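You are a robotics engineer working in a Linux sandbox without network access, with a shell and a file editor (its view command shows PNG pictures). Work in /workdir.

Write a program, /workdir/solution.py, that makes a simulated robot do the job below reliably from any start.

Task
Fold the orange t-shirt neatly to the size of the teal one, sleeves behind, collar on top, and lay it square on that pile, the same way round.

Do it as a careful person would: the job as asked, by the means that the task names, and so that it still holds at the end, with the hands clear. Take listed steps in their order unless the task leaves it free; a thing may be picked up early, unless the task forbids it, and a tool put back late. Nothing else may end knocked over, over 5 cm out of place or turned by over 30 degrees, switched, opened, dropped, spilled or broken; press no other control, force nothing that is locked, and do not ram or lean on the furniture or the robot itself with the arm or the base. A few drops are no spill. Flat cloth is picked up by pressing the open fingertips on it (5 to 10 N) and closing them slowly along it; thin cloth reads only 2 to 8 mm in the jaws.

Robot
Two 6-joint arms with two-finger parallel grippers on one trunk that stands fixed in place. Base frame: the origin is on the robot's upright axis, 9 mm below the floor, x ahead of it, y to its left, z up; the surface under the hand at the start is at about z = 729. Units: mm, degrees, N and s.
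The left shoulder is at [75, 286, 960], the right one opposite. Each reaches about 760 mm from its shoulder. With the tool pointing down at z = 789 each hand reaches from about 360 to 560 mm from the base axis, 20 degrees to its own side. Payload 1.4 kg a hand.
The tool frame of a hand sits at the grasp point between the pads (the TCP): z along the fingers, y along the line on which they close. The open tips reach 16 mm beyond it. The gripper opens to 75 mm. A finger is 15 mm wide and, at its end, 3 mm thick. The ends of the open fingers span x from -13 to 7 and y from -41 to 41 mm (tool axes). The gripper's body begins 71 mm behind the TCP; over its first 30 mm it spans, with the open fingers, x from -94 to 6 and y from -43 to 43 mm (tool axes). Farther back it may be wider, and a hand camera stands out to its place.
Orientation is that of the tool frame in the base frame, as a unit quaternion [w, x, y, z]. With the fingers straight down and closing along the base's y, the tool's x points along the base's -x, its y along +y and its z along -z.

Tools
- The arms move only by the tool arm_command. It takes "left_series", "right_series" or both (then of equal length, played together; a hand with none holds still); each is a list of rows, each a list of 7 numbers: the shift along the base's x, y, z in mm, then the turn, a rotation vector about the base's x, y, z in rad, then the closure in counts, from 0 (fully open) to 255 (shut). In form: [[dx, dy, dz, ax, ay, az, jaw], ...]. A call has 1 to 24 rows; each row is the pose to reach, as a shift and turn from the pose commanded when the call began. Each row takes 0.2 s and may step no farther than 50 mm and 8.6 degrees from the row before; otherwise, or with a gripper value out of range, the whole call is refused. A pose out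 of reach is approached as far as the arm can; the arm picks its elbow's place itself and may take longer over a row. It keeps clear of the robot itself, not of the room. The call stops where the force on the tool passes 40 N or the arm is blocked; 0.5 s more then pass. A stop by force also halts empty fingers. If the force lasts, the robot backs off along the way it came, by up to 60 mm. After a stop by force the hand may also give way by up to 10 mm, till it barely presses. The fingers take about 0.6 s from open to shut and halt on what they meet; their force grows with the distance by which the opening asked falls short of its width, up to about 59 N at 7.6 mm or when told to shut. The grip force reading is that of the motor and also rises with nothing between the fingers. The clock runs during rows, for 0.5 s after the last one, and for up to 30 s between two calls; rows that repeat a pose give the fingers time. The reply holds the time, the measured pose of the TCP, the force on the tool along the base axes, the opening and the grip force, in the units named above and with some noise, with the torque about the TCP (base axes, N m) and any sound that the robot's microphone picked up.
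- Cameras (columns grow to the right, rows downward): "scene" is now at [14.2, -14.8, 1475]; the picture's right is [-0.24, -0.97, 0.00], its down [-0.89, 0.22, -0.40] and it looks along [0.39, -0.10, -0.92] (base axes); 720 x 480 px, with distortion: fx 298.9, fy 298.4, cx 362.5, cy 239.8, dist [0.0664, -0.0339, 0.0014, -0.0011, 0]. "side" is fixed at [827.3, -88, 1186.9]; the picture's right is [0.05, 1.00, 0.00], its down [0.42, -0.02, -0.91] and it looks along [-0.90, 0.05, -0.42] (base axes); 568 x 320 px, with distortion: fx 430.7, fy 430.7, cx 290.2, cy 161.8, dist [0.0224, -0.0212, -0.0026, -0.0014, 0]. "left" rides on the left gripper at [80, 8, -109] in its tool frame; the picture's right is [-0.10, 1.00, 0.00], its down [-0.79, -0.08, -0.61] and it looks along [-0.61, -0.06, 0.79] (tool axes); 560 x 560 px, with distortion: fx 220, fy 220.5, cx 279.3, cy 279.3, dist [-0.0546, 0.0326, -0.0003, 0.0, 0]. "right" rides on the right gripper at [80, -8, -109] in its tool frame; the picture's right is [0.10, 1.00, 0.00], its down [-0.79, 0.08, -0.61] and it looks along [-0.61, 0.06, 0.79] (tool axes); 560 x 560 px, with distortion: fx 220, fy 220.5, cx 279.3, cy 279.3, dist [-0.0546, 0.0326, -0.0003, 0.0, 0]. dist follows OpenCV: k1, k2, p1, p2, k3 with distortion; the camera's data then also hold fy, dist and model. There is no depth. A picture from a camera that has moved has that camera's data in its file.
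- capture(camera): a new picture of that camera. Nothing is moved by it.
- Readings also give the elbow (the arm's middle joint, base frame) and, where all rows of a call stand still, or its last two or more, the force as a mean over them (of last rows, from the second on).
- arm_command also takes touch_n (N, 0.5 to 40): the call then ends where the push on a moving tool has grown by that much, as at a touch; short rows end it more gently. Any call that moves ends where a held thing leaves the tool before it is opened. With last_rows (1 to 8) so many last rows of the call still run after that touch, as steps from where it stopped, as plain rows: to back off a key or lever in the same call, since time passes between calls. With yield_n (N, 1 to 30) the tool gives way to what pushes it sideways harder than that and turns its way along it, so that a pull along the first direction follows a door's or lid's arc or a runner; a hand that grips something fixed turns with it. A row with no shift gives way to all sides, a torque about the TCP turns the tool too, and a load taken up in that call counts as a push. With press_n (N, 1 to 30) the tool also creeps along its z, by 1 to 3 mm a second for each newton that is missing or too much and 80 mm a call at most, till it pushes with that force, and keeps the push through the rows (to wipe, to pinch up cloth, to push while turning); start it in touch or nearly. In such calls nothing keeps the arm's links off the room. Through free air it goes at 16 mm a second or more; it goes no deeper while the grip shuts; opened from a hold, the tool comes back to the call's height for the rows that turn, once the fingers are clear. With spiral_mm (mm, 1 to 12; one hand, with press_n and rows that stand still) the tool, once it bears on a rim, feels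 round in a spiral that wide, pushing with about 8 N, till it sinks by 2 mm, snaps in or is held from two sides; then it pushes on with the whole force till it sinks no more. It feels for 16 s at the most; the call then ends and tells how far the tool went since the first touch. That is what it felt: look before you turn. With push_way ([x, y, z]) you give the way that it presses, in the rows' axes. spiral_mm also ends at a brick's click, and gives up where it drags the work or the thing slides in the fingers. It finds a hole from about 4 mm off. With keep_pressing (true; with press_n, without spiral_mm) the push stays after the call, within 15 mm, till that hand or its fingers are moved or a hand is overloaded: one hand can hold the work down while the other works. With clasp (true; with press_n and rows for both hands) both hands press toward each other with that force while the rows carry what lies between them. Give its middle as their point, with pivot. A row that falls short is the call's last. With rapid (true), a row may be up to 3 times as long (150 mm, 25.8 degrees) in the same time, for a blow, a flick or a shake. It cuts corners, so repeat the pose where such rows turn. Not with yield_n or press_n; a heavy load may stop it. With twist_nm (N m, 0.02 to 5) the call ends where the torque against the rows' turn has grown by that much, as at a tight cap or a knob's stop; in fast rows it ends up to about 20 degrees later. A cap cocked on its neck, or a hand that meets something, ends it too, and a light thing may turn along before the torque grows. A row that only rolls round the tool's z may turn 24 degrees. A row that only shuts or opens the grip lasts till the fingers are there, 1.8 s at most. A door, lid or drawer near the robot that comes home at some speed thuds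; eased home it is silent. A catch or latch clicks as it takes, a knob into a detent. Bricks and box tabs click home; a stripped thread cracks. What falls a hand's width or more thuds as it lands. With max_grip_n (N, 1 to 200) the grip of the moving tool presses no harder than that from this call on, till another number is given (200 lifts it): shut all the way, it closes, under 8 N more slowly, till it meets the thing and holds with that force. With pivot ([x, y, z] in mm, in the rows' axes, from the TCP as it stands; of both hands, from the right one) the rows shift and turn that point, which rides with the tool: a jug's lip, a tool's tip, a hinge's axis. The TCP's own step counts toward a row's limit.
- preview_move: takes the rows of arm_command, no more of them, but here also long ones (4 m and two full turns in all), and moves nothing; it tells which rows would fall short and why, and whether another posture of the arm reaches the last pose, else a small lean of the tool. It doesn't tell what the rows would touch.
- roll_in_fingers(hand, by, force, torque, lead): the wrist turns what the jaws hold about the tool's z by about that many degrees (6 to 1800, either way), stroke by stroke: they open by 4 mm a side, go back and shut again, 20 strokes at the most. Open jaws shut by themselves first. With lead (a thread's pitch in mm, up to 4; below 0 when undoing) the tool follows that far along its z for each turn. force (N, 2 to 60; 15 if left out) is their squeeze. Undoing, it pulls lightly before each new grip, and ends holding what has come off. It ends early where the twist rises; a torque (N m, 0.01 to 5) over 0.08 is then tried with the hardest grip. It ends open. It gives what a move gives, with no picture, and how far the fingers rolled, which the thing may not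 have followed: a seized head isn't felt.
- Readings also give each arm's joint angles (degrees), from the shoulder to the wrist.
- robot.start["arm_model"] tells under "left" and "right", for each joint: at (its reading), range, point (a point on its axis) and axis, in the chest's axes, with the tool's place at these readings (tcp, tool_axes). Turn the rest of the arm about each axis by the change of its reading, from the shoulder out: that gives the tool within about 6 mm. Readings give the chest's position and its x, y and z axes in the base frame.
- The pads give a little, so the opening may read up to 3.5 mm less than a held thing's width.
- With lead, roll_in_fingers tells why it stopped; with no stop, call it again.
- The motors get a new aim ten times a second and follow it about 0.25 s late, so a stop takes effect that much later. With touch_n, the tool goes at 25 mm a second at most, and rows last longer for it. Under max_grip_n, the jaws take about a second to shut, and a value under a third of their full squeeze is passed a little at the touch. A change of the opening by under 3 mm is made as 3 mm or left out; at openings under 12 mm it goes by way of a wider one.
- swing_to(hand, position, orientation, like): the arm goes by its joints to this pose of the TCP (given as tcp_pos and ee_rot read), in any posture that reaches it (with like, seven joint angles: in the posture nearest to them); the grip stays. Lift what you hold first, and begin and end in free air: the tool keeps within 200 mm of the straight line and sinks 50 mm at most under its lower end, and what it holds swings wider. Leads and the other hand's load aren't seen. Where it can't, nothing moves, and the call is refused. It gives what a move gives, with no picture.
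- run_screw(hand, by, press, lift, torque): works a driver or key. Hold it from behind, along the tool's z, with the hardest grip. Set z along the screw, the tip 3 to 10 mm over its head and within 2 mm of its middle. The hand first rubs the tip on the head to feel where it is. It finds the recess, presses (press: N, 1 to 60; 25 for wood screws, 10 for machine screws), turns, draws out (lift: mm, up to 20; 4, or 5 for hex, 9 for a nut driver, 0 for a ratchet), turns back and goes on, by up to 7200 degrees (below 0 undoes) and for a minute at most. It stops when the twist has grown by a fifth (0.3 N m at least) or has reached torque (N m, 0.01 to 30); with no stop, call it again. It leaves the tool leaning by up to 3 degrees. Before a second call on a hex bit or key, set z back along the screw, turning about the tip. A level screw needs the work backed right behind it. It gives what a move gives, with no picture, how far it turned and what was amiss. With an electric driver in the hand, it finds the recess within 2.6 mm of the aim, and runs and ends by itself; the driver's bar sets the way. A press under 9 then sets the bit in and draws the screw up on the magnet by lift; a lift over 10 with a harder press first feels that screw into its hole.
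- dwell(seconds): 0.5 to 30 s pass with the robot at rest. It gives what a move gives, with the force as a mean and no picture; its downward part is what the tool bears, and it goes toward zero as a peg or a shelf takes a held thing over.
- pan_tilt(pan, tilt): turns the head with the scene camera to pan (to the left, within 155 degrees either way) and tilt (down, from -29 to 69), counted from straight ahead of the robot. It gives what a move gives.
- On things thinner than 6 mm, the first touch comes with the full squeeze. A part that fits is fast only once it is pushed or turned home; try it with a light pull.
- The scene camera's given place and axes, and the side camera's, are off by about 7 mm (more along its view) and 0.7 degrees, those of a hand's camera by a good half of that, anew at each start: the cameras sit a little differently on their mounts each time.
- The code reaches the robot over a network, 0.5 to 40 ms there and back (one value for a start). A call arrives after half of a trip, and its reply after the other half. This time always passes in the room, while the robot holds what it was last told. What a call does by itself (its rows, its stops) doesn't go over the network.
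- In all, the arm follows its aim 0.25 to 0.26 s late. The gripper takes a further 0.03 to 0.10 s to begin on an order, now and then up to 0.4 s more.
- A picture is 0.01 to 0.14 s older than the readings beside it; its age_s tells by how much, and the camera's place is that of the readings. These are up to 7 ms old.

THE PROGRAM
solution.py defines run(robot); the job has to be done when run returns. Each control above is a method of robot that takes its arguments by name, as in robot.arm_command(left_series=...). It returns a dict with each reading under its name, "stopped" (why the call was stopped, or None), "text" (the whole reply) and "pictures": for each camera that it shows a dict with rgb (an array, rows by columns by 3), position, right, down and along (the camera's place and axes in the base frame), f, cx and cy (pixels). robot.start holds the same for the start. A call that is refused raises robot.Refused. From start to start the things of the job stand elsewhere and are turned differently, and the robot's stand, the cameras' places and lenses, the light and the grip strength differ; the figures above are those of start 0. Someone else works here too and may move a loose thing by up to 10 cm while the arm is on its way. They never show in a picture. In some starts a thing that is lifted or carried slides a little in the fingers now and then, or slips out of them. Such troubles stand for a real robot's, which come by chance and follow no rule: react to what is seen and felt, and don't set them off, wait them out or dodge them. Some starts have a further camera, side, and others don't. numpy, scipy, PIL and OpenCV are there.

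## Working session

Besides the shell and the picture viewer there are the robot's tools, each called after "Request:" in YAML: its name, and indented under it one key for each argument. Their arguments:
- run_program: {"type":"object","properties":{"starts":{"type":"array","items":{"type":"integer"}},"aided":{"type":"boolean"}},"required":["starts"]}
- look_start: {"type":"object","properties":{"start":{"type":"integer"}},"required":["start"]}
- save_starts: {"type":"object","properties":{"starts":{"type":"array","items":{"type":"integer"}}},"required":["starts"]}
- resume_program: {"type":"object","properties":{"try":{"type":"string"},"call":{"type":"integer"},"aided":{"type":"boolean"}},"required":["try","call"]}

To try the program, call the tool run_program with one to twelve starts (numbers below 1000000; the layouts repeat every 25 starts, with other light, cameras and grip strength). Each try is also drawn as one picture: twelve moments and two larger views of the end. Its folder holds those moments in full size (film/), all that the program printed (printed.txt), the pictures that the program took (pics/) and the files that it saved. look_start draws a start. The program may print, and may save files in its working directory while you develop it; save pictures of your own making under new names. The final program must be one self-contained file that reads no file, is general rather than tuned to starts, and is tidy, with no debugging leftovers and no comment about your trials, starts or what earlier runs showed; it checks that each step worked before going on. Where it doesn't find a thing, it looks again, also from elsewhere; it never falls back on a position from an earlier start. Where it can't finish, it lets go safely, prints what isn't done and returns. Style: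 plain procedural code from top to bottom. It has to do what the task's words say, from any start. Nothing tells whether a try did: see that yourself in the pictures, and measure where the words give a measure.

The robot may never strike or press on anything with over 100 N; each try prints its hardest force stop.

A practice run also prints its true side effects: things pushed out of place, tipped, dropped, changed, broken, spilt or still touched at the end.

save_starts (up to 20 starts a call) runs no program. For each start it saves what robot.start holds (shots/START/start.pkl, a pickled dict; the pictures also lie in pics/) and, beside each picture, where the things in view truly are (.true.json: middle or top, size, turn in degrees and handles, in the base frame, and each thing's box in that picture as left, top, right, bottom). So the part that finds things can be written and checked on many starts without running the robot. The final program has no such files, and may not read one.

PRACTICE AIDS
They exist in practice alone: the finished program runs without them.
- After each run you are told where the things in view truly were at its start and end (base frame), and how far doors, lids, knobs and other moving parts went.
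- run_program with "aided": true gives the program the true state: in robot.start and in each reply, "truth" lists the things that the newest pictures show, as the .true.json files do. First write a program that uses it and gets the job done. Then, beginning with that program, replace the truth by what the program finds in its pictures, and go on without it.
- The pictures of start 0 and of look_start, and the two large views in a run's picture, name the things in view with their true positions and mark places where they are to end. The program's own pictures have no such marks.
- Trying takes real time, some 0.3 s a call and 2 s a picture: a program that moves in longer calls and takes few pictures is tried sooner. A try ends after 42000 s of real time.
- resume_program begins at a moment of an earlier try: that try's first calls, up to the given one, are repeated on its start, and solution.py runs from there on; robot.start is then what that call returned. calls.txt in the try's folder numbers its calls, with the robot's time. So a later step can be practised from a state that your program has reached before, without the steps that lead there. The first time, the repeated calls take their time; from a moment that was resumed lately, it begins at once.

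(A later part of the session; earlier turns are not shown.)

```bash
cd /workdir/dev; cat c_hands.py d_steps.py
```

```text
# ---------------------------------------------------------------- handling cloth
# A route is a list of points (u, v, height over the table) for a fingertip, in the frame of a pose.

def every(*values):
    """All combinations of the values, one to a row."""
    return np.stack(np.meshgrid(*values), -1).reshape(-1, len(values)).astype(float)


WRIST_ANGLES = every(np.arange(-49, 106, 7), np.arange(-36, 37, 12), np.arange(-110, 111, 10))
WRIST_TURNS = tool_rot(0, WRIST_ANGLES[:, 0], WRIST_ANGLES[:, 1]) @ turned(UP, WRIST_ANGLES[:, 2])
GRIP_YAWS, GRIP_LEANS = every(np.arange(-180, 180, 5), np.arange(-35, 46, 5)).T
GRIP_ROTS = tool_rot(GRIP_YAWS, GRIP_LEANS)
FIRST_BITE = 12.0  # how far inside an edge to pinch; more after a miss
OUT_OF_REACH = 260.0  # grips that cost more are not tried
LAY_POSES = every(np.arange(180, 761, 20), np.arange(-420, 421, 20), np.arange(-180, 180, 5))


def above(job, place, height):
    return at(place, job["table_z"] + height)


def strain(job, hand, tip, rots):
    """A penalty for orientations that bring a joint near its end or the hand near shelf, table or pile."""
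    pos = tip - rots @ TIP
    balls, radii = ball_places(pos, rots), HAND_BALLS[:, 3]
    shelf = np.linalg.norm(over(abs(balls - SHELF_MIDDLE), SHELF_HALF), axis=-1) - radii
    ground = job["table_z"] + PILE_HEIGHT * (outside_box(balls[..., :2], job["pile"], PILE_SIZE) < radii)
    height = (balls[..., 2] - radii - ground)[..., 2:]
    return 40 * over(4, joint_room(hand, pos, rots)) + 20 * over(24, shelf.min(-1)) + 20 * over(4, height.min(-1))


def orientations(job, hand, tip, wished, other, care=10):
    """The orientations, best first, in which a hand can be at a place beside the other's stance; and their costs."""
    options = np.concatenate([turned(UP, heading(tip - BASE[hand])) @ WRIST_TURNS, wished[None]])
    cost = strain(job, hand, tip, options) + angle_between(options, wished)[:, 0]
    room = room_between(arm_balls(hand, tip - options @ TIP, options), arm_balls(OTHER[hand], *other[:2]))
    cost += care * over(-room)
    best = np.argsort(cost)[:350]
    return options[best], cost[best]


def reachable_path(job, hand, wishes, other_path, care):
    """Stances that follow the wished fingertip places exactly and their orientations as well as the arm can."""
    rots, cost, layers = job["aim"][hand][1][None], np.zeros(1), []
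    for (tip, wished, _), other in zip(wishes, other_path):
        options, own = orientations(job, hand, tip, wished, other, care)
        step = angle_between(options, rots)
        total = cost + 0.08 * step ** 2 + 5 * over(step, 20) + 1000 * over(step, 45)
        rots, cost = options, total.min(1) + own
        layers.append((rots, total.argmin(1)))
    choice, path = cost.argmin(), []
    for (tip, _, gap), (rots, before) in zip(wishes[::-1], layers[::-1]):
        path.insert(0, stance_at(tip, rots[choice], gap))
        choice = before[choice]
    return path


def carry(job, waypoints, steps):
    """Takes the fingertips through waypoints (place, wished orientation), each leg at its step per row."""
    wishes = {hand: [(tip_of(job["aim"][hand]), *job["aim"][hand][1:])] for hand in waypoints}
    for leg, step in enumerate(steps):
        goals = {hand: (*points[leg], job["aim"][hand][2]) for hand, points in waypoints.items()}
        count = max(rows_needed(wishes[hand][-1], goals[hand], step, 12) for hand in goals)
        for hand in goals:
            wishes[hand] += line(wishes[hand][-1], goals[hand], count)
    paths = {hand: [stance_at(*wish) for wish in path[1:]] for hand, path in wishes.items()}
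    for hand, care in list(zip(2 * list(wishes), (1, 10, 10)))[2 - len(wishes):]:
        other_path = paths.get(OTHER[hand], itertools.repeat(job["aim"][OTHER[hand]]))
        paths[hand] = reachable_path(job, hand, wishes[hand][1:], other_path, care)
    return play(job, paths)


def holds(job, hand):
    return job["aim"][hand][2] == 0 and job["reply"][hand + "_grip_width"] > 0.6


def follow(job, pose, routes, rots, steps):
    """Carries the cloth along routes. False if a hand lost it or was stopped."""
    waypoints = {hand: [(above(job, place, max(point[2], ground_at(job, place) + 12)), rots[hand])
                        for place, point in zip(placed(route, pose), route)] for hand, route in routes.items()}
    return carry(job, waypoints, steps) and all(holds(job, hand) for hand in routes)


def give_of(hand, place):
    """How the soft arm gives at this place, outward and up, under a push of about 7 N."""
    outward = place - BASE[hand][:2]
    distance = np.linalg.norm(outward)
    return at(np.interp(distance, [300, 480, 600, 660], [3, 8, 23, 29]) * unit(outward), 19 * (distance / 450) ** 2)


def pressing_cost(job, hand, place):
    """For each of GRIP_ROTS, a penalty for coming down at this place and pressing there."""
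    tip = above(job, place, ground_at(job, place))
    return (strain(job, hand, tip, GRIP_ROTS) + strain(job, hand, tip + 50 * UP, GRIP_ROTS) + 0.02 * GRIP_LEANS ** 2
            + 40 * over(1, joint_room(hand, tip - give_of(hand, place) - GRIP_ROTS @ TIP, GRIP_ROTS)))


def choose_grips(job, spots, weight):
    """For each hand's (place, heading to close along): the cost and the grips (place, orientation)."""
    options = {hand: (np.zeros(1), None, arm_balls(hand, *job["aim"][hand][:2])[None]) for hand in HANDS}
    for hand, (place, axis) in spots.items():
        tip = above(job, place, ground_at(job, place))
        cost = (pressing_cost(job, hand, place) + weight * abs(wrap(2 * (GRIP_YAWS + 90 - axis))) / 2
                + 0.1 * abs(wrap(GRIP_YAWS + SIDE[hand] * 50)))
        best = np.argsort(cost)[:250]
        options[hand] = cost[best], GRIP_ROTS[best], arm_balls(hand, tip - GRIP_ROTS[best] @ TIP, GRIP_ROTS[best])
    left, right = options.values()
    total = left[0][:, None] + right[0] + 10 * over(5, room_between(left[2][:, None], right[2]))
    picks = dict(zip(HANDS, np.unravel_index(total.argmin(), total.shape)))
    return total.min(), {hand: (spots[hand][0], options[hand][1][picks[hand]]) for hand in spots}


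def grips_for(job, spots, weight):
    """Gives one or two spots to the hands that suit them best, in the spots' order. None if out of reach."""
    cost, grips = cheapest(choose_grips(job, dict(zip(hands, spots)), weight)
                           for hands in itertools.permutations(HANDS, len(spots)))
    return grips if cost < OUT_OF_REACH else None


def crossing_cost(left, right, room=190):
    """A penalty for places of the two hands at which one comes near or across the other's arm."""
    cost = 0
    for hand, own, other in (("left", left, right), ("right", right, left)):
        arm = unit(own - BASE[hand][:2])
        apart = other - own
        aside = SIDE[hand] * (arm[..., 1] * apart[..., 0] - arm[..., 0] * apart[..., 1])
        cost = cost + 3 * over(room, np.where((arm * apart).sum(-1) > 0, np.linalg.norm(apart, axis=-1), aside))
    return cost


def reach_cost(hand, places, height=None):
    """A penalty for places where a hand can hardly hold cloth at this height, or (no height) pinch it."""
    far = 590 if height is None else np.interp(height, [0, 100, 240, 430, 560], [670, 720, 745, 725, 660])
    distance = np.linalg.norm(places - BASE[hand][:2], axis=-1)
    near = 275 if height is None else np.interp(height, [100, 400], [245, 210])
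    return (0.3 * over(distance, far - 60) + 2 * over(distance, far) + 6 * over(distance, far + 30)
            + 3 * over(near, places[..., 0]) + 2 * over(near, distance))


def pinch_cost(one, other):
    """A penalty for two places that the hands can hardly pinch together."""
    return np.minimum(*(reach_cost("left", left) + reach_cost("right", right) + crossing_cost(left, right)
                        for left, right in ((one, other), (other, one))))


def free_room(job, places):
    """How far places are from the table's edge and from the pile."""
    return np.minimum(-outside_box(places, job["table"], TABLE_SIZE), outside_box(places, job["pile"], PILE_SIZE))


def ground_cost(job, footprint, poses=LAY_POSES):
    """For each pose, a penalty for points (u, v) of the cloth that come near the pile or the table's edge."""
    cost = 0
    for point in footprint:
        places = placed(point, poses)
        cost = cost + (over(40, outside_box(places, job["pile"], PILE_SIZE)) ** 2
                       + 0.3 * over(30 + outside_box(places, job["table"], TABLE_SIZE)) ** 2)
    return np.sqrt(cost)


def route_cost(routes, room=180):
    """For each of LAY_POSES, a penalty for routes that the hands can hardly follow; no height means a pinch."""
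    cost = 0
    for points in zip(*routes.values()):
        places = {hand: placed(point, LAY_POSES) for hand, point in zip(routes, points)}
        cost = cost + sum(reach_cost(hand, places[hand], *point[2:]) for hand, point in zip(routes, points))
        if len(places) == 2:
            cost += crossing_cost(places["left"], places["right"], room)
    return cost


def side_by_side(hands, span, profile):
    """Routes of two hands, the first on the left, along a profile of (v, height)."""
    return {hand: [(side * span / 2, *point) for point in profile] for hand, side in zip(hands, (1, -1))}


def cheapest(choices):
    return min(choices, key=lambda choice: choice[0])


def ground_at(job, place):
    return PILE_HEIGHT if outside_box(place, job["pile"], PILE_SIZE) < 10 else 0.0


def hover(job, grips, gap):
    """Brings the hands over their grips, opened by gap. False if the robot stopped on the way."""
    goals = {hand: stance_at(above(job, place, 135), rot, gap) for hand, (place, rot) in grips.items()}
    for hand, (place, rot) in grips.items():
        tip, other = tip_of(goals[hand]), goals.get(OTHER[hand], job["aim"][OTHER[hand]])
        goals[hand] = stance_at(tip, orientations(job, hand, tip, rot, other)[0][0], gap)
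    return travel(job, goals)


def pinch(job, grips, gap=34):
    """Presses the open fingertips on the cloth and shuts them. True if every hand holds it."""
    if not hover(job, grips, gap):
        park(job)
        return False
    waypoints = {}
    for hand, (place, rot) in grips.items():
        waypoints[hand] = [(above(job, place, ground_at(job, place) + height), rot) for height in (50, 24)]
    pressed = {}
    for hand, (place, rot) in grips.items():
        pressed[hand] = [stance_at(above(job, place, ground_at(job, place) + height) - push * give_of(hand, place), rot, gap)
                         for height, push in ((16, 0), (9, 0), (3, 0), (3, 0.5), (3, 1))]
    if carry(job, waypoints, [45, 26]) and play(job, pressed) and set_gap(job, grips, 0):
        if all(holds(job, hand) for hand in grips):
            job["bite"] = FIRST_BITE
            return True
    job["bite"] = min(job["bite"] + 5, 27)
    let_go(job, grips)
    return False


def let_go(job, hands, gap=32):
    """Opens the hands, draws them up out of the cloth and parks both arms."""
    set_gap(job, hands, gap)
    waypoints = {}
    for hand in hands:
        tip, rot = tip_of(job["aim"][hand]), job["aim"][hand][1]
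        clear = tip + 60 * unit(UP - rot[:, 2])
        waypoints[hand] = [(clear, rot), (np.maximum(clear, [290, -np.inf, job["table_z"] + 170]), rot)]
    carry(job, waypoints, [25, 60])
    park(job)


# ---------------------------------------------------------------- getting to know the place

def search(job, find):
    """Looks for something, turning the head if it doesn't show straight ahead. Gives it and the picture."""
    for pan, tilt in [(0, 60), (-35, 60), (35, 60), (0, 45), (-70, 55), (70, 55)]:
        if job["head"] != (pan, tilt):
            job["reply"] = job["robot"].pan_tilt(pan=pan, tilt=tilt)
            job["head"] = (pan, tilt)
        picture = look(job)
        found = find(job, picture)
        if found is not None:
            break
    return found, picture


def feel_table(job, outline):
    """Finds the table's height by lowering a hand on a bare spot until it is held up."""
    spots = every(np.arange(320, 561, 20), np.arange(-500, 501, 20))
    room = np.minimum(free_room(job, spots), [-depth_in(outline, spot) for spot in spots])
    costs = np.array([abs(np.linalg.norm(spots - BASE[hand][:2], axis=-1) - 440) + 5 * over(100, room) for hand in HANDS])
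    which, k = np.unravel_index(costs.argmin(), costs.shape)
    hand, spot = HANDS[which], spots[k]
    rot = tool_rot(heading(spot - BASE[hand][:2]), 15)
    travel(job, {hand: stance_at(above(job, spot, 140), rot, 30)})
    play(job, {hand: [stance_at(above(job, spot, height), rot, 30) for height in (100, 65, 45, 36, 28, 20, 12)]})
    for start in range(4, -60, -16):
        play(job, {hand: [stance_at(above(job, spot, height), rot, 30) for height in (start, start - 8)]})
        reached = tip_of(measured(job, hand))[2]
        if job["reply"]["stopped"] or reached > tip_of(job["aim"][hand])[2] + 12:
            job["table_z"] = reached - 5
            break
    let_go(job, [hand])


def calibrate_camera(job, outline):
    """Finds how the scene camera sits on its mount by showing it the fingertips over the table."""
    sightings = []
    for x, y, yaw in [(400, 580, 35), (340, 350, 10), (570, 290, 0), (490, 110, 0), (310, 130, 0)]:
        places = {hand: np.array([x, SIDE[hand] * y]) for hand in HANDS}
        rots = {hand: tool_rot(SIDE[hand] * yaw, np.interp(x, [400, 570], [0, 15])) for hand in HANDS}
        high = {hand: stance_at(above(job, places[hand], 145), rots[hand], 75) for hand in HANDS}
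        travel(job, high)
        picture = look(job)
        sightings += [find_fingertip(picture, *measured(job, hand), -SIDE[hand]) for hand in HANDS]
        low = {hand: stance_at(above(job, places[hand], 70), rots[hand], 75)
               for hand in HANDS if depth_in(outline, places[hand]) < -70}
        if low:
            play(job, {hand: line(high[hand], low[hand], 3) for hand in low})
            picture = look(job)
            sightings += [find_fingertip(picture, *measured(job, hand), -SIDE[hand]) for hand in low]
            travel(job, high)
    park(job)
    tips, pixels, scores = map(np.array, zip(*sightings))
    weights = np.clip(scores - 0.5, 0, 1)[:, None]

    def misses(fix):
        return np.r_[(weights * (project(corrected(picture, fix), tips) - pixels)).ravel(),
                     fix / [6, 6, 10, 0.6, 0.6, 0.6]]

    job["camera_fix"] = least_squares(misses, np.zeros(6), loss="soft_l1").x


def survey(job):
    """Finds the pile, the table and its height. Gives what is missing, or None."""
    for calibrated in (False, True):
        job["pile"], picture = search(job, find_pile)
        if job["pile"] is None:
            return "the pile of folded shirts was not found"
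        job["table"] = find_table(job, picture)
        if not calibrated:
            outline, _ = search(job, find_shirt)
            if outline is None:
                return "the orange t-shirt was not found"
            feel_table(job, outline)
            calibrate_camera(job, outline)
    return None


# ---------------------------------------------------------------- spreading the shirt out

def turned_grips(grips, hands, pose):
    """The grips' orientations once they are side by side in the frame of the pose, the first hand on the left."""
    first, second = (grips[hand][0] for hand in hands)
    return {hand: turned(UP, pose[2] + 90 - heading(first - second)) @ rot for hand, (_, rot) in grips.items()}


def lift_taut(job, grips, height):
    """Lifts two grips over the table and draws them apart until the cloth is taut. Gives their span, or None."""
    left, right = (grips[hand][0] for hand in HANDS)
    span = np.linalg.norm(left - right) - 15
    poses = every(np.arange(400, 561, 20), np.arange(-120, 121, 20), np.arange(-20, 21, 5))
    edge = sum(over(60 + outside_box(placed([u, 0], poses), job["table"], TABLE_SIZE)) for u in (-220, 0, 220))
    pose = poses[np.argmin(edge + np.linalg.norm((poses - [460, 0, 0]) * [1, 1, 4], axis=-1) ** 2 / 150)]
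    raised = {hand: [(above(job, place, rise), rot) for rise in (60, 160)] for hand, (place, rot) in grips.items()}
    rots = turned_grips(grips, HANDS, pose)
    for hand in HANDS:
        raised[hand].append((above(job, placed([SIDE[hand] * span / 2, 0], pose), height), rots[hand]))
    holding = carry(job, raised, [35, 55, 70])
    while holding and span < 600:
        reached = np.linalg.norm(tip_of(measured(job, "left")) - tip_of(measured(job, "right")))
        if span - reached > 22:
            return reached - 0.35 * (span - reached)
        span += 40
        holding = follow(job, pose, {hand: [(SIDE[hand] * span / 2, 0, height)] for hand in HANDS}, rots, [40])
    return None


def trail_out(job, hand):
    """Lifts the shirt by one hand and lays it down drawn out, so that each hand can reach an end."""
    route = [(0, 330, 560), (0, 400, 500), (0, 40, 70), (0, 0, 15)]
    cost = route_cost({hand: route}) + 2 * ground_cost(job, every([-50, 50], [0, 150, 300, 450]))
    pose = LAY_POSES[np.argmin(cost + pinch_cost(LAY_POSES[:, :2], placed([0, 430], LAY_POSES)))]
    tip, rot = tip_of(job["aim"][hand]), tool_rot(heading(pose[:2] - BASE[hand][:2]), 15)
    rise = (*local(tip[:2], pose), max(200, tip[2] - job["table_z"]))
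    follow(job, pose, {hand: [rise] + route}, {hand: rot}, [50, 70, 30, 55, 25])
    job["laid_by"] = []
    let_go(job, [hand])


def set_down(job):
    """After a slip or a stop: lays down what is still held and parks the arms."""
    holding = [hand for hand in HANDS if holds(job, hand)][:1]
    idle = [hand for hand in HANDS if hand not in holding]
    if not holding:
        let_go(job, [hand for hand in HANDS if job["aim"][hand][2] == 0] or HANDS)
        return
    let_go(job, idle)
    trail_out(job, holding[0])


def hanging_length(job):
    """How far the shirt hangs down from the hands, as the scene camera sees it."""
    picture = look(job)
    left, right = (tip_of(measured(job, hand)) for hand in HANDS)
    drops = np.arange(0.0, 500, 5)
    sheet = np.linspace(left, right, 60) - drops[:, None, None] * UP
    pixels = project(picture, sheet).astype(np.float32)
    cloth = is_orange(cv2.remap(picture["rgb"], pixels[..., 0], pixels[..., 1], cv2.INTER_LINEAR).astype(float))
    return np.clip(drops[cloth.sum(1) > 2].max(initial=0) + 20, 320, 460)


def spread_by_corners(job, outline):
    """Shakes the shirt out by two far-apart corners, other than the two it was last laid down by."""
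    spots = [(corner + job["bite"] * inward, heading(inward)) for corner, inward in find_corners(outline)]
    spots = [spot for spot in spots if outside_box(spot[0], job["table"], TABLE_SIZE) < -15
             and not -12 < outside_box(spot[0], job["pile"], PILE_SIZE) < 30]

    def worth(pair):
        repeated = all(any(np.linalg.norm(spot[0] - place) < 70 for place in job["laid_by"]) for spot in pair)
        return np.linalg.norm(pair[0][0] - pair[1][0]) - 300 * repeated

    pairs = sorted(itertools.combinations(spots, 2), key=worth, reverse=True)
    pairs = [pair for pair in pairs if worth(pair) > max(150, 0.75 * worth(pairs[0]))]
    grips = next(filter(None, (grips_for(job, pair, 0.3) for pair in pairs)), None)
    if grips is None:
        draw_nearer(job, outline)
    elif pinch(job, grips):
        lay_open(job, grips, lift_taut(job, grips, 480))


def lay_open(job, grips, span):
    """Lays the shirt, which hangs between the hands, flat behind them and lets go."""
    if span is None:
        set_down(job)
        return
    drop = hanging_length(job)
    choices = []
    for hands, run in itertools.product(itertools.permutations(grips), (drop - 60, drop + 10)):
        routes = side_by_side(hands, span, [(run, drop + 45), (run - 10, drop), (60, 55), (30, 18), (0, 12)])
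        ends = [placed([u, min(run + 30, drop)], LAY_POSES) for u in (150, -150)]
        cost = (route_cost(routes) + 3 * ground_cost(job, every([-160, -55, 55, 160], np.linspace(0, run, 4)))
                + pinch_cost(*ends) + route_cost(side_by_side(hands, span, [(0,)])) + 2 * (drop - run))
        choices.append((cost.min(), LAY_POSES[cost.argmin()], routes))
    _, pose, routes = cheapest(choices)
    if follow(job, pose, routes, turned_grips(grips, routes, pose), [60, 20, 50, 30, 20]):
        job["laid_by"] = [placed(route[-1], pose) for route in routes.values()]
        let_go(job, HANDS)
    else:
        set_down(job)


def draw_nearer(job, outline):
    """Takes the outermost bit of the shirt that one hand can reach and trails it out between the arms."""
    middle = outline.mean(0)
    for edge in sorted(outline[::8], key=lambda place: -np.linalg.norm(place - middle)):
        inward = unit(middle - edge)
        place = edge + job["bite"] * inward
        grips = free_room(job, place) > 15 and grips_for(job, [(place, heading(inward))], 0.3)
        if grips:
            if pinch(job, grips):
                trail_out(job, *grips)
            return
```

```bash
cd /workdir/dev; cat e_fold.py x_head.py x_res.py x_full.py dbg.py build.sh mkres.py edit.py
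```

```text
# ---------------------------------------------------------------- folding the sides
# The shirt hangs by the corners of its hem and its top is laid down, front up. One hand keeps its corner, the
# other takes the shoulder on that side. Laid face down by these two, that side falls over the back.
# In both lays the first of the hands is on the pose's left; side is 1 if that one keeps its corner, else -1.

COLLAR_LAY = [(130, 480), (20, 400), (-150, 290), (-310, 220)]
SIDE_LAY = [(420, 405), (70, 50), (35, 18), (0, 12)]
SIDE_SPAN = 372.0  # from the hem's corner to the grip on the shoulder
SHOULDER_GRIP = 105.0  # from the middle line
KEEPER_REST = np.array([185.0, -300.0, 130.0])


def arc(start, end, rise):
    """A route over which an edge is turned from one point (u, v) to another."""
    turns = np.linspace(0, np.pi, 7)[1:]
    return np.c_[start + np.outer(1 - np.cos(turns), np.subtract(end, start)) / 2, 14 + rise * over(np.sin(turns)) ** 1.6]


def plan_lays(job, hands):
    """The cost, the side and the poses of the collar's lay and the face-down lay that suit the table best."""
    choices = []
    for side in (1, -1):
        keeper, other = hands[::side]
        first = (route_cost(side_by_side(hands, SHIRT_WIDTH, COLLAR_LAY))
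                 + 2 * route_cost({keeper: [KEEPER_REST * [side, 1, 1]], other: [(side * SHOULDER_GRIP, -35)]})
                 + 4 * ground_cost(job, every([-170, -60, 60, 170], [0, -120]))
                 + 1.5 * over(abs((LAY_POSES[:, :2] * way(LAY_POSES[:, 2] + 90)).sum(-1)), 40))
        footprint = np.r_[every([-225, -120, -15, 90, 190], [5, 100, 190, 280]), [(-165, 350), (-90, 320)]]
        second = (route_cost(side_by_side(hands, SIDE_SPAN, SIDE_LAY[::3]))
                  + 2 * route_cost({keeper: [(side * 160, 270)], other: [(-side * 155, 330)]})
                  + 6 * ground_cost(job, footprint * [side, 1]))
        choices.append((0.3 * first.min() + second.min(), side, LAY_POSES[first.argmin()], LAY_POSES[second.argmin()]))
    return cheapest(choices)


def take_by_hem(job, outline, hem):
    """Lifts the shirt by both corners of its hem. Gives the grips, the left corner's first, and their span."""
    job["plans"] = {hands: plan_lays(job, hands) for hands in itertools.permutations(HANDS)}
    corners = np.array([outline[np.argmax(local(outline, hem) @ [side, -1])] for side in (1, -1)])
    inwards = hem[2] + np.array([-45, 45])
    spots = list(zip(corners + (job["bite"] + 4) * way(inwards), inwards))
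    choices = [choose_grips(job, dict(zip(hands, spots)), 0.3) for hands in itertools.permutations(HANDS)]
    choices = [(cost + 2 * job["plans"][tuple(grips)][0], grips) for cost, grips in choices if cost < OUT_OF_REACH]
    if not choices:
        spread_by_corners(job, outline)
        return None
    grips = cheapest(choices)[1]
    if not pinch(job, grips):
        return None
    span = lift_taut(job, grips, 500)
    if span is None or not 235 < span < 330:
        lay_open(job, grips, span)
        return None
    return grips, span


def lay_collar(job, grips, span):
    """Lays the shirt's top down until it lies smooth and front up. Gives the order of the hands and the plan."""
    hands = tuple(grips)
    for attempt in range(3):
        cost, side, pose, next_pose = job["plans"][hands]
        rots = turned_grips(grips, hands, pose)
        if not (follow(job, pose, side_by_side(hands, span, COLLAR_LAY[:1]), rots, [45])
                and follow(job, pose, side_by_side(hands, span, COLLAR_LAY[1:]), rots, [40, 45, 35])):
            set_down(job)
            return None
        picture = look(job)
        neck, width, misfit = find_neck(find_shirt(job, picture), pose)
        mark = collar_mark(picture, neck, job["table_z"] + 6)
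        print("PLAN collar %.0f w%.0f m%.2f" % (misfit, width, mark), np.r_[placed([0, -100], neck), neck[2]], local(neck[:2], pose), pose, side)
        smooth = misfit < 65 and 84 < width < 112
        front = smooth and mark > 0.46
        if front and cost < job["plans"][hands[::-1]][0] + 150:
            return hands, side, pose, next_pose
        carry(job, {hand: [(above(job, tip_of(job["aim"][hand]), 490), job["aim"][hand][1])] for hand in HANDS}, [55])
        if front:
            change_hands(job, grips, span, hands)
            return None
        if smooth or attempt % 2:
            hands = hands[::-1]
    lay_open(job, grips, span)
    return None


def change_hands(job, grips, span, hands):
    """Lays the shirt down sideways, so that each hand can take the hem's corner that the other has held."""
    routes = side_by_side(hands, span, [(280, 483), (270, 438), (190, 200), (60, 55), (30, 18), (0, 12)])
    cost = (route_cost(routes, 135) + 5 * route_cost(side_by_side(hands[::-1], span, [(0,)]), 135)
            + 3 * ground_cost(job, every([-160, -55, 55, 160], [0, 100, 200])))
    pose = LAY_POSES[cost.argmin()]
    print("change", cost.min(), pose)
    if follow(job, pose, routes, turned_grips(grips, hands, pose), [50, 20, 50, 50, 30, 20]):
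        job["hem"] = pose
        let_go(job, HANDS)
    else:
        set_down(job)


def take_shoulder(job, hand, side, pose):
    """Pinches the shoulder where its side is to fold. Gives the grip, or None."""
    for _ in range(3):
        outline = find_shirt(job, look(job))
        neck, width, cost = find_neck(outline, pose)
        print("PLAN neck %.0f w%.0f" % (cost, width), np.r_[placed([0, -100], neck), neck[2]], local(neck[:2], pose))
        u = side * SHOULDER_GRIP
        place = placed([u, np.clip(edge_along(outline, neck, u, True), -45, -10) - job["bite"]], neck)
        cost, grips = choose_grips(job, {hand: (place, neck[2] + 90)}, 2.0)
        if cost < OUT_OF_REACH and pinch(job, grips, 32):
            return grips[hand]
    return None


def fold_first_side(job, grips, hands, side, pose, next_pose):
    """Lays the shirt face down with one side over its back. False if a hand lost its hold."""
    keeper, other = hands[::side]
    rest, rots = KEEPER_REST * [side, 1, 1], turned_grips(grips, hands, pose)
    let_go(job, [other])
    shoulder = follow(job, pose, {keeper: [rest]}, rots, [40]) and take_shoulder(job, other, side, pose)
    if shoulder:
        grips = {keeper: (placed(rest, pose), rots[keeper]), other: shoulder}
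        rots = turned_grips(grips, hands, next_pose)
        raised = {keeper: [(above(job, grips[keeper][0], height), grips[keeper][1]) for height in (130, 190, 330)],
                  other: [(above(job, shoulder[0], height), shoulder[1]) for height in (60, 190, 330)]}
        corner = np.array([side * SIDE_SPAN / 2, 0])
        if (carry(job, raised, [35, 55, 55])
                and follow(job, next_pose, side_by_side(hands, SIDE_SPAN, SIDE_LAY[:1]), rots, [45])
                and follow(job, next_pose, side_by_side(hands, SIDE_SPAN, SIDE_LAY[1:]), rots, [65, 30, 20])
                and follow(job, next_pose, {keeper: arc(corner, corner + [-side * 11, 125], 55)}, rots, [25] * 6)):
            let_go(job, HANDS)
            return True
    set_down(job)
    return False


def fold_second_side(job, hands, side, pose):
    """Turns the other sleeve and side over the back. Gives the heading of the collar, or None."""
    keeper, other = hands[::side]
    for _ in range(3):
        outline = find_shirt(job, look(job))
        expected = np.r_[placed([-side * 230, 90], pose), pose[2] - side * 95]
        neck, width, cost = find_neck(outline, expected, NECK_MARKS[side * NECK_MARKS[:, 0] > -70])
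        points = local(outline, neck) * [side, 1]
        corner = points[np.argmax(points @ [1, -1])]
        neck[2] = heading(neck[:2] - placed((corner - [SHIRT_WIDTH / 2, 0]) * [side, 1], neck))
        points = local(outline, neck) * [side, 1]
        folded = -(side * sides_at(outline, neck, [-70, -140, -210, -300, -390])).min(1)
        tip, corner = (points[np.argmax(points @ outward)] for outward in ([1, 0.45], [1, -1]))
        print("PLAN S1 %.0f w%.0f" % (cost, width), np.r_[placed([side * 60, -210], neck), neck[2]], folded, tip, corner)
        starts = {other: tip - job["bite"] * np.array([1.2, 0.7]), keeper: corner - job["bite"] * np.array([1.2, -0.8])}
        folds = {other: 116 + 0.4 * (92 - folded[:2].mean()), keeper: 92}
        cost, grips = choose_grips(job, {hand: (placed(start * [side, 1], neck), neck[2] + 90)
                                         for hand, start in starts.items()}, 0.3)
        if cost < OUT_OF_REACH and pinch(job, grips, 32):
            routes = {hand: arc((u, v), (2 * folds[hand] - u, v), 0.85 * (u - folds[hand])) * [side, 1, 1]
                      for hand, (u, v) in starts.items()}
            follow(job, neck, routes, {hand: rot for hand, (_, rot) in grips.items()}, [25] * 6)
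            let_go(job, HANDS)
            return neck[2]
    return None


# ---------------------------------------------------------------- folding in half

HALF_SPAN = 124.0
HALF_FOLD = [(-50, 60), (-85, 140), (-150, 190), (-230, 180), (-320, 110), (-385, 45), (-402, 30)]
UNCURL = [(-450, 30), (-455, 70)]
STRIP_MARKS = [(0, -85), (0, -335)]  # where the strip is pressed to slide it


def measure_strip(outline, collar):
    """The pose of the strip's collar end, in line with the middles of both its ends."""
    pose = np.r_[outline.mean(0), collar]
    levels = np.array([-395.0, -370, -345, -110, -85, -60])
    for _ in range(3):
        pose[:2] = placed([0, local(outline, pose)[:, 1].max()], pose)
        slope, offset = np.polyfit(levels, sides_at(outline, pose, levels).mean(1), 1)
        pose = np.r_[placed([offset, 0], pose), pose[2] + np.degrees(np.arctan(slope))]
    return pose


def between(start, goal, share, pivot=(0.0, 0.0)):
    """The pose part of the way to the goal, if the point pivot of the frame goes straight."""
    angle = start[..., 2] + share * wrap(goal[..., 2] - start[..., 2])
    middle = (1 - share) * placed(pivot, start) + share * placed(pivot, goal)
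    origin = placed(np.negative(pivot), np.concatenate([middle, angle[..., None]], -1))
    return np.concatenate([origin, angle[..., None]], -1)


def pressing_rots(job, hand, mark, poses):
    """The cost and the orientations in which a hand stays on a point of the cloth as this passes through poses."""
    places = placed(mark, poses)
    turns = np.round((poses[:, 2] - poses[0, 2]) / 5).astype(int)
    order = np.array([np.roll(np.arange(len(GRIP_ROTS)).reshape(-1, 72), -turn, 1) for turn in turns])
    costs = np.array([pressing_cost(job, hand, place)[picks] for place, picks in zip(places, order)])
    total = costs.min(1).mean(0) + 0.1 * abs(wrap(2 * (GRIP_YAWS[:72] - poses[0, 2])))
    yaw = total.argmin()
    return total[yaw], [GRIP_ROTS[picks[cost[:, yaw].argmin(), yaw]] for picks, cost in zip(order, costs)]


def slide(job, marks, poses):
    """Presses open fingertips on points of the folded shirt and slides it, as it lies, through the poses."""
    waypoints = {}
    for hand, mark in marks.items():
        places, rots = placed(mark, poses), pressing_rots(job, hand, mark, poses)[1]
        ground = ground_at(job, places[0])
        waypoints[hand] = ([(above(job, places[0], ground + 40), rots[0])]
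                           + [(above(job, place, ground + 8) - 0.3 * give_of(hand, place), rot)
                              for place, rot in zip(places, rots)]
                           + [(above(job, places[-1], ground + height), rots[-1]) for height in (6, 40, 130)])
    grips = {hand: (points[0][0][:2], points[0][1]) for hand, points in waypoints.items()}
    if hover(job, grips, 75):
        carry(job, waypoints, [40, 10] + [15] * (len(poses) - 1) + [2, 18, 50])
    park(job)


def plan_half_fold(job, strip, marks):
    """The best pose of the strip for carrying its collar away from the robot, over its hem."""
    footprint = every([-95, 0, 95], np.linspace(0, -440, 5))
    cost = (route_cost(side_by_side(HANDS[::-1], HALF_SPAN, [(-35, 0), HALF_FOLD[-1], UNCURL[0]]), 120)
            + 0.5 * route_cost({hand: [(*mark, 0)] for hand, mark in marks.items()}, 140)
            + 0.5 * abs(wrap(LAY_POSES[:, 2] - 180)) + 10 * over(abs(wrap(LAY_POSES[:, 2] - strip[2])), 120))
    for share, weight in ((0.35, 2), (0.7, 2), (1, 6)):
        cost += weight * ground_cost(job, footprint, between(strip, LAY_POSES, share, (0, -210)))
    return LAY_POSES[cost.argmin()]


def fold_in_half(job, collar, ends):
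    """Slides the strip to where both hands have room and carries its shoulders over its hem. Gives the new pose."""
    marks = dict(zip(ends, STRIP_MARKS))
    outline = find_shirt(job, look(job), 12)
    strip = measure_strip(outline, collar)
    print("PLAN S2", np.r_[placed([0, -210], strip), strip[2]], np.ptp(sides_at(outline, strip, np.arange(-60, -401, -40)), axis=1))
    goal = plan_half_fold(job, strip, marks)
    slide(job, marks, np.array([between(strip, goal, share, (0, -210)) for share in np.linspace(0, 1, 8)]))
    for _ in range(3):
        outline = find_shirt(job, look(job), 12)
        strip = measure_strip(outline, goal[2])
        print("PLAN slid", np.r_[placed([0, -210], strip), strip[2]], strip, goal)
        spots = {hand: (placed([u, edge_along(outline, strip, u, True) - job["bite"] - 8], strip), strip[2])
                 for hand, u in zip(HANDS, (-HALF_SPAN / 2, HALF_SPAN / 2))}
        cost, grips = choose_grips(job, spots, 1.0)
        if cost < OUT_OF_REACH and pinch(job, grips):
            rots = {hand: rot for hand, (_, rot) in grips.items()}
            follow(job, strip, side_by_side(HANDS[::-1], HALF_SPAN, HALF_FOLD), rots, [30] * len(HALF_FOLD))
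            set_gap(job, HANDS, 20)
            follow(job, strip, side_by_side(HANDS[::-1], HALF_SPAN, UNCURL), rots, [15, 25])
            let_go(job, HANDS, 20)
            return np.r_[placed([0, -340], strip), strip[2] + 180]
    return None


# ---------------------------------------------------------------- stacking

BESIDE_PILE = 245.0  # from the pile's middle to that of the folded shirt before it is drawn up


def measure_folded(outline, collar):
    """The pose and size of the folded shirt whose collar points about this way."""
    def misses(guess):
        return distance_to(local(outline[::3], guess), FOLDED_SHAPE * guess[3:] / PILE_SIZE)

    fits = [least_squares(misses, np.r_[outline.mean(0), collar + turn, PILE_SIZE], loss="soft_l1", f_scale=3, max_nfev=40)
            for turn in (-25, 0, 25)]
    best = min(fits, key=lambda fit: fit.cost).x
    return best[:3], best[3:]


def slide_folded(job, start, goal):
    """Slides the folded shirt toward the goal, as far as one hand can take it."""
    choices = []
    for hand, reach in itertools.product(HANDS, (1.0, 0.6, 0.3)):
        poses = np.array([between(start, goal, share) for share in np.linspace(0, reach, 7)])
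        choices.append((pressing_rots(job, hand, (0, 0), poses)[0] + 150 * (1 - reach), hand, poses))
    _, hand, poses = cheapest(choices)
    slide(job, {hand: (0, 0)}, poses)
    return poses[-1]


def draw_onto_pile(job, folded, size):
    """Pinches the edge next to the pile through all layers and draws the shirt up on top."""
    pile, u = job["pile"], 22 - size[0] / 2
    place = placed([u, 0], folded)
    _, hand, grips = cheapest((cost + reach_cost(hand, placed([u, 0], pile), 60), hand, grips) for hand in HANDS
                              for cost, grips in [choose_grips(job, {hand: (place, folded[2] + 90)}, 1.0)])
    if not pinch(job, grips, 60):
        return False
    start, aside = local(place, pile)
    route = [(start - 10, aside, 50), (start - 50, 0, 105), (40, 0, 115), (u + 40, 0, 100), (u + 2, 0, 70), (u, 0, 58)]
    follow(job, pile, {hand: route}, {hand: turned(UP, pile[2] - folded[2]) @ grips[hand][1]}, [20] * len(route))
    let_go(job, [hand], 45)
    return True


def look_again(job, height=6.0):
    """Notes where the pile is now. Gives the shirt's outline, or None, and the picture."""
    outline, picture = search(job, lambda job, picture: find_shirt(job, picture, height))
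    pile = find_pile(job, picture)
    if pile is not None:
        job["pile"] = pile
    return outline, picture


def lay_on_pile(job, folded):
    """Brings the folded shirt beside the pile and from there on top of it."""
    for attempt in range(8):
        outline, picture = look_again(job, 12)
        folded, size = measure_folded(outline, folded[2])
        beside = np.r_[placed([BESIDE_PILE, 0], job["pile"]), job["pile"][2]]
        miss = np.r_[local(folded[:2], beside), wrap(folded[2] - beside[2])]
        print("PLAN packet", folded, size, miss)
        if np.any(abs(miss) > [40, 20, 6]) and attempt < 5:
            folded = slide_folded(job, folded, beside)
        elif draw_onto_pile(job, folded, size):
            return True
    return False

def begin(robot):
    job = {"robot": robot, "reply": robot.start, "adrift": set(), "camera_fix": np.zeros(6), "head": None,
           "table_z": 729.0, "laid_by": [], "bite": 12.0, "pile": None, "hem": None}
    job["aim"] = {hand: (*measured(job, hand), 75) for hand in HANDS}
    park(job)
    print(survey(job), job["table_z"], job["pile"], job["table"], job["camera_fix"])
    job['rng']=np.random.default_rng(int(job['table_z']*1000))
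    return job

def snap(job,*cams):
    for c in cams:
        try: job['robot'].capture(camera=c)
        except job['robot'].Refused: pass

def resume(robot):
    job = {"robot": robot, "reply": robot.start, "adrift": set(HANDS), "head": (0,60), "laid_by": [], "bite": 12.0, "hem": None}
    job.update({k:np.array(v) if isinstance(v,list) else v for k,v in SAVED.items()})
    job["aim"] = {hand: (*measured(job, hand), 0 if robot.start[hand+'_grip_width']<15 else 32) for hand in HANDS}
    print('None', job["table_z"], job["pile"], job["table"], job["camera_fix"])
    return job

def closeup(job,pose,name,hand='right',height=PILE_HEIGHT+15):
    best=None
    for lean in range(-40,30,5):
      for up in (260,230,200):
        yaw=heading(pose[:2]-BASE[hand][:2]); rot=tool_rot(yaw,lean)
        pos=above(job,pose[:2],height)-rot@(np.array([80,SIDE[hand]*8,-109.])+up*np.array([-.61,0,.79])+[30,0,23])
        c=strain(job,hand,pos+rot@TIP,rot[None])[0]+lean+(260-up)/6+5*over(job['table_z']+height+70,pos[2])
        if best is None or c<best[0]: best=(c,pos,rot)
    travel(job,{hand:(best[1],best[2],75)}); snap(job,hand); print('CLOSE',name,pose,height); park(job)

def seq(job,*n,cams=('scene',)):
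    for c in cams: snap(job,c); print('SEQ',*n)

def grip_rot(job,hand,place,yaw,lean=0):
    h=ground_at(job,place)
    cost = (strain(job, hand, above(job, place, h-15), GRIP_ROTS) + strain(job, hand, above(job, place, h+50), GRIP_ROTS)
            + 2 * abs(wrap(GRIP_YAWS - yaw)) + abs(GRIP_LEANS-lean))
    return GRIP_ROTS[cost.argmin()]

def result(job,name):
    outline = local(find_shirt(job, look(job), PILE_HEIGHT + 18), job["pile"])
    print("STEP end", job['pile'], outline.min(0), outline.max(0)); closeup(job,job['pile'],name)


def once(job):
    for _ in range(5):
        if job["reply"]["clock"]>170: return
        outline, picture = look_again(job); print('STEP')
        hem, job["hem"] = find_hem(outline) if job["hem"] is None else job["hem"], None
        if hem is None:
            spread_by_corners(job, outline); continue
        hold = take_by_hem(job, outline, hem)
        plan = hold and lay_collar(job, *hold)
        if not plan or not fold_first_side(job, hold[0], *plan): continue
        hands, side, _, pose = plan
        collar = fold_second_side(job, hands, side, pose)
        if collar is None: return
        folded = fold_in_half(job, collar, hands[::-side])
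        if folded is not None and lay_on_pile(job, folded): result(job,'T')
        return

def run(robot): once(begin(robot))

import time as _time
class _Spy:
    def __init__(s,r): s.r=r; s.start=r.start; s.Refused=r.Refused; s.truth={t['name']:t for t in r.start.get('truth') or []}; s.n=0
    def __getattr__(s,name):
        def call(**k):
            t=_time.time(); s.n+=1; r=getattr(s.r,name)(**k)
            for x in r.get('truth') or []:
                o=s.truth.get(x['name']); s.truth[x['name']]=x
                if o and 'folded' in x['name'] and np.linalg.norm(np.subtract(o['centre'],x['centre']))>3: print('PILE MOVED',x['name'],o['centre'],x['centre'],o['yaw'],x['yaw'])
            if name=='capture':
                o=s.truth.get('orange t-shirt'); print('#%d capture'%s.n,k['camera'],(o['own_corners'],o['neck'],o['lies_open'],o['top_z']) if o else '')
            elif 'left_tcp_pos' in r:
                hs=[h for h in HANDS if h+'_series' in k or k.get('hand')==h]
                extra=[l[:230] for l in r['text'].split('\n') if not l.startswith(('left_','right_','chest','head','clock','left joints','right joints','stops so far'))]
                print('#%d t%.1f %s n%d'%(s.n,r['clock'],name[:5],len(k.get(hs[0]+'_series',[])) if hs else 0),*['| %s %s F%s w%.1f'%(h[0],np.round(r[h+'_tcp_pos']).astype(int),np.round(r[h+'_wrist_force']).astype(int),r[h+'_grip_width']) for h in hs],*(['!!']+extra if extra else []))
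            return r
        return call
def _wrap(name,show):
    f=globals()[name]
    def g(*a,**k):
        if show is None: print('>>',name)
        r=f(*a,**k)
        if show: print('<<',name,show(a,r))
        return r
    globals()[name]=g
for _n in ['spread_by_corners','take_by_hem','draw_nearer','set_down','lay_open','change_hands','fold_first_side','fold_second_side','fold_in_half','slide','draw_onto_pile']:
    if _n in globals(): _wrap(_n,None)
_wrap('pinch',lambda a,r:' '.join(['%s %s yaw%.0f lean%.0f'%(h[0],p.round(),heading(R[:,1])-90,np.degrees(np.arcsin(-R[2,0]))) for h,(p,R) in a[1].items()]+[str(r)]))
_wrap('lift_taut',lambda a,r:r and round(r)); _wrap('hanging_length',lambda a,r:r)
_run=run
def run(robot):
    import sys, traceback
    np.set_printoptions(precision=2,suppress=True,linewidth=200)
    out=sys.stdout; sys.stdout=open('log.txt','w',buffering=1)
    try: _run(_Spy(robot))
    except Exception:
        traceback.print_exc(file=sys.stdout); print(traceback.format_exc()[-200:],file=out)
    finally: sys.stdout.close(); sys.stdout=out
#!/bin/bash
cd /workdir/dev; cat [a-f]_*.py "$@" dbg.py > ../solution.py; python3 -c "import sys; sys.path.insert(0,'/workdir'); sys.dont_write_bytecode=True; import solution"
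"""mkres.py 018_start3 : writes x_job.py with that run's survey"""
from S import *
j=[j for j in runs(sys.argv[1]) if j['dir'].endswith(sys.argv[1])][0]
open('x_job.py','w').write('\nSAVED=%r\n'%{k:np.array(j[k]).tolist() for k in('table_z','pile','table','camera_fix')})
import re,glob
def replace_def(name,new):
    """replace a top-level function in whichever part holds it"""
    for f in sorted(glob.glob('/workdir/dev/[a-f]_*.py')):
        s=open(f).read(); m=re.search(r'^def %s\(.*?(?=^\S|\Z)'%name,s,re.S|re.M)
        if m:
            new=new.strip('\n'); tail='\n\n\n' if m.end()<len(s) else '\n'
            open(f,'w').write(s[:m.start()]+(new+tail if new else '')+s[m.end():]); return
    raise KeyError(name)
def sub(old,new):
    hits=[f for f in sorted(glob.glob('/workdir/dev/[a-f]_*.py')) for _ in range(open(f).read().count(old))]
    assert len(hits)==1,(len(hits),old)
    s=open(hits[0]).read(); open(hits[0],'w').write(s.replace(old,new))
```

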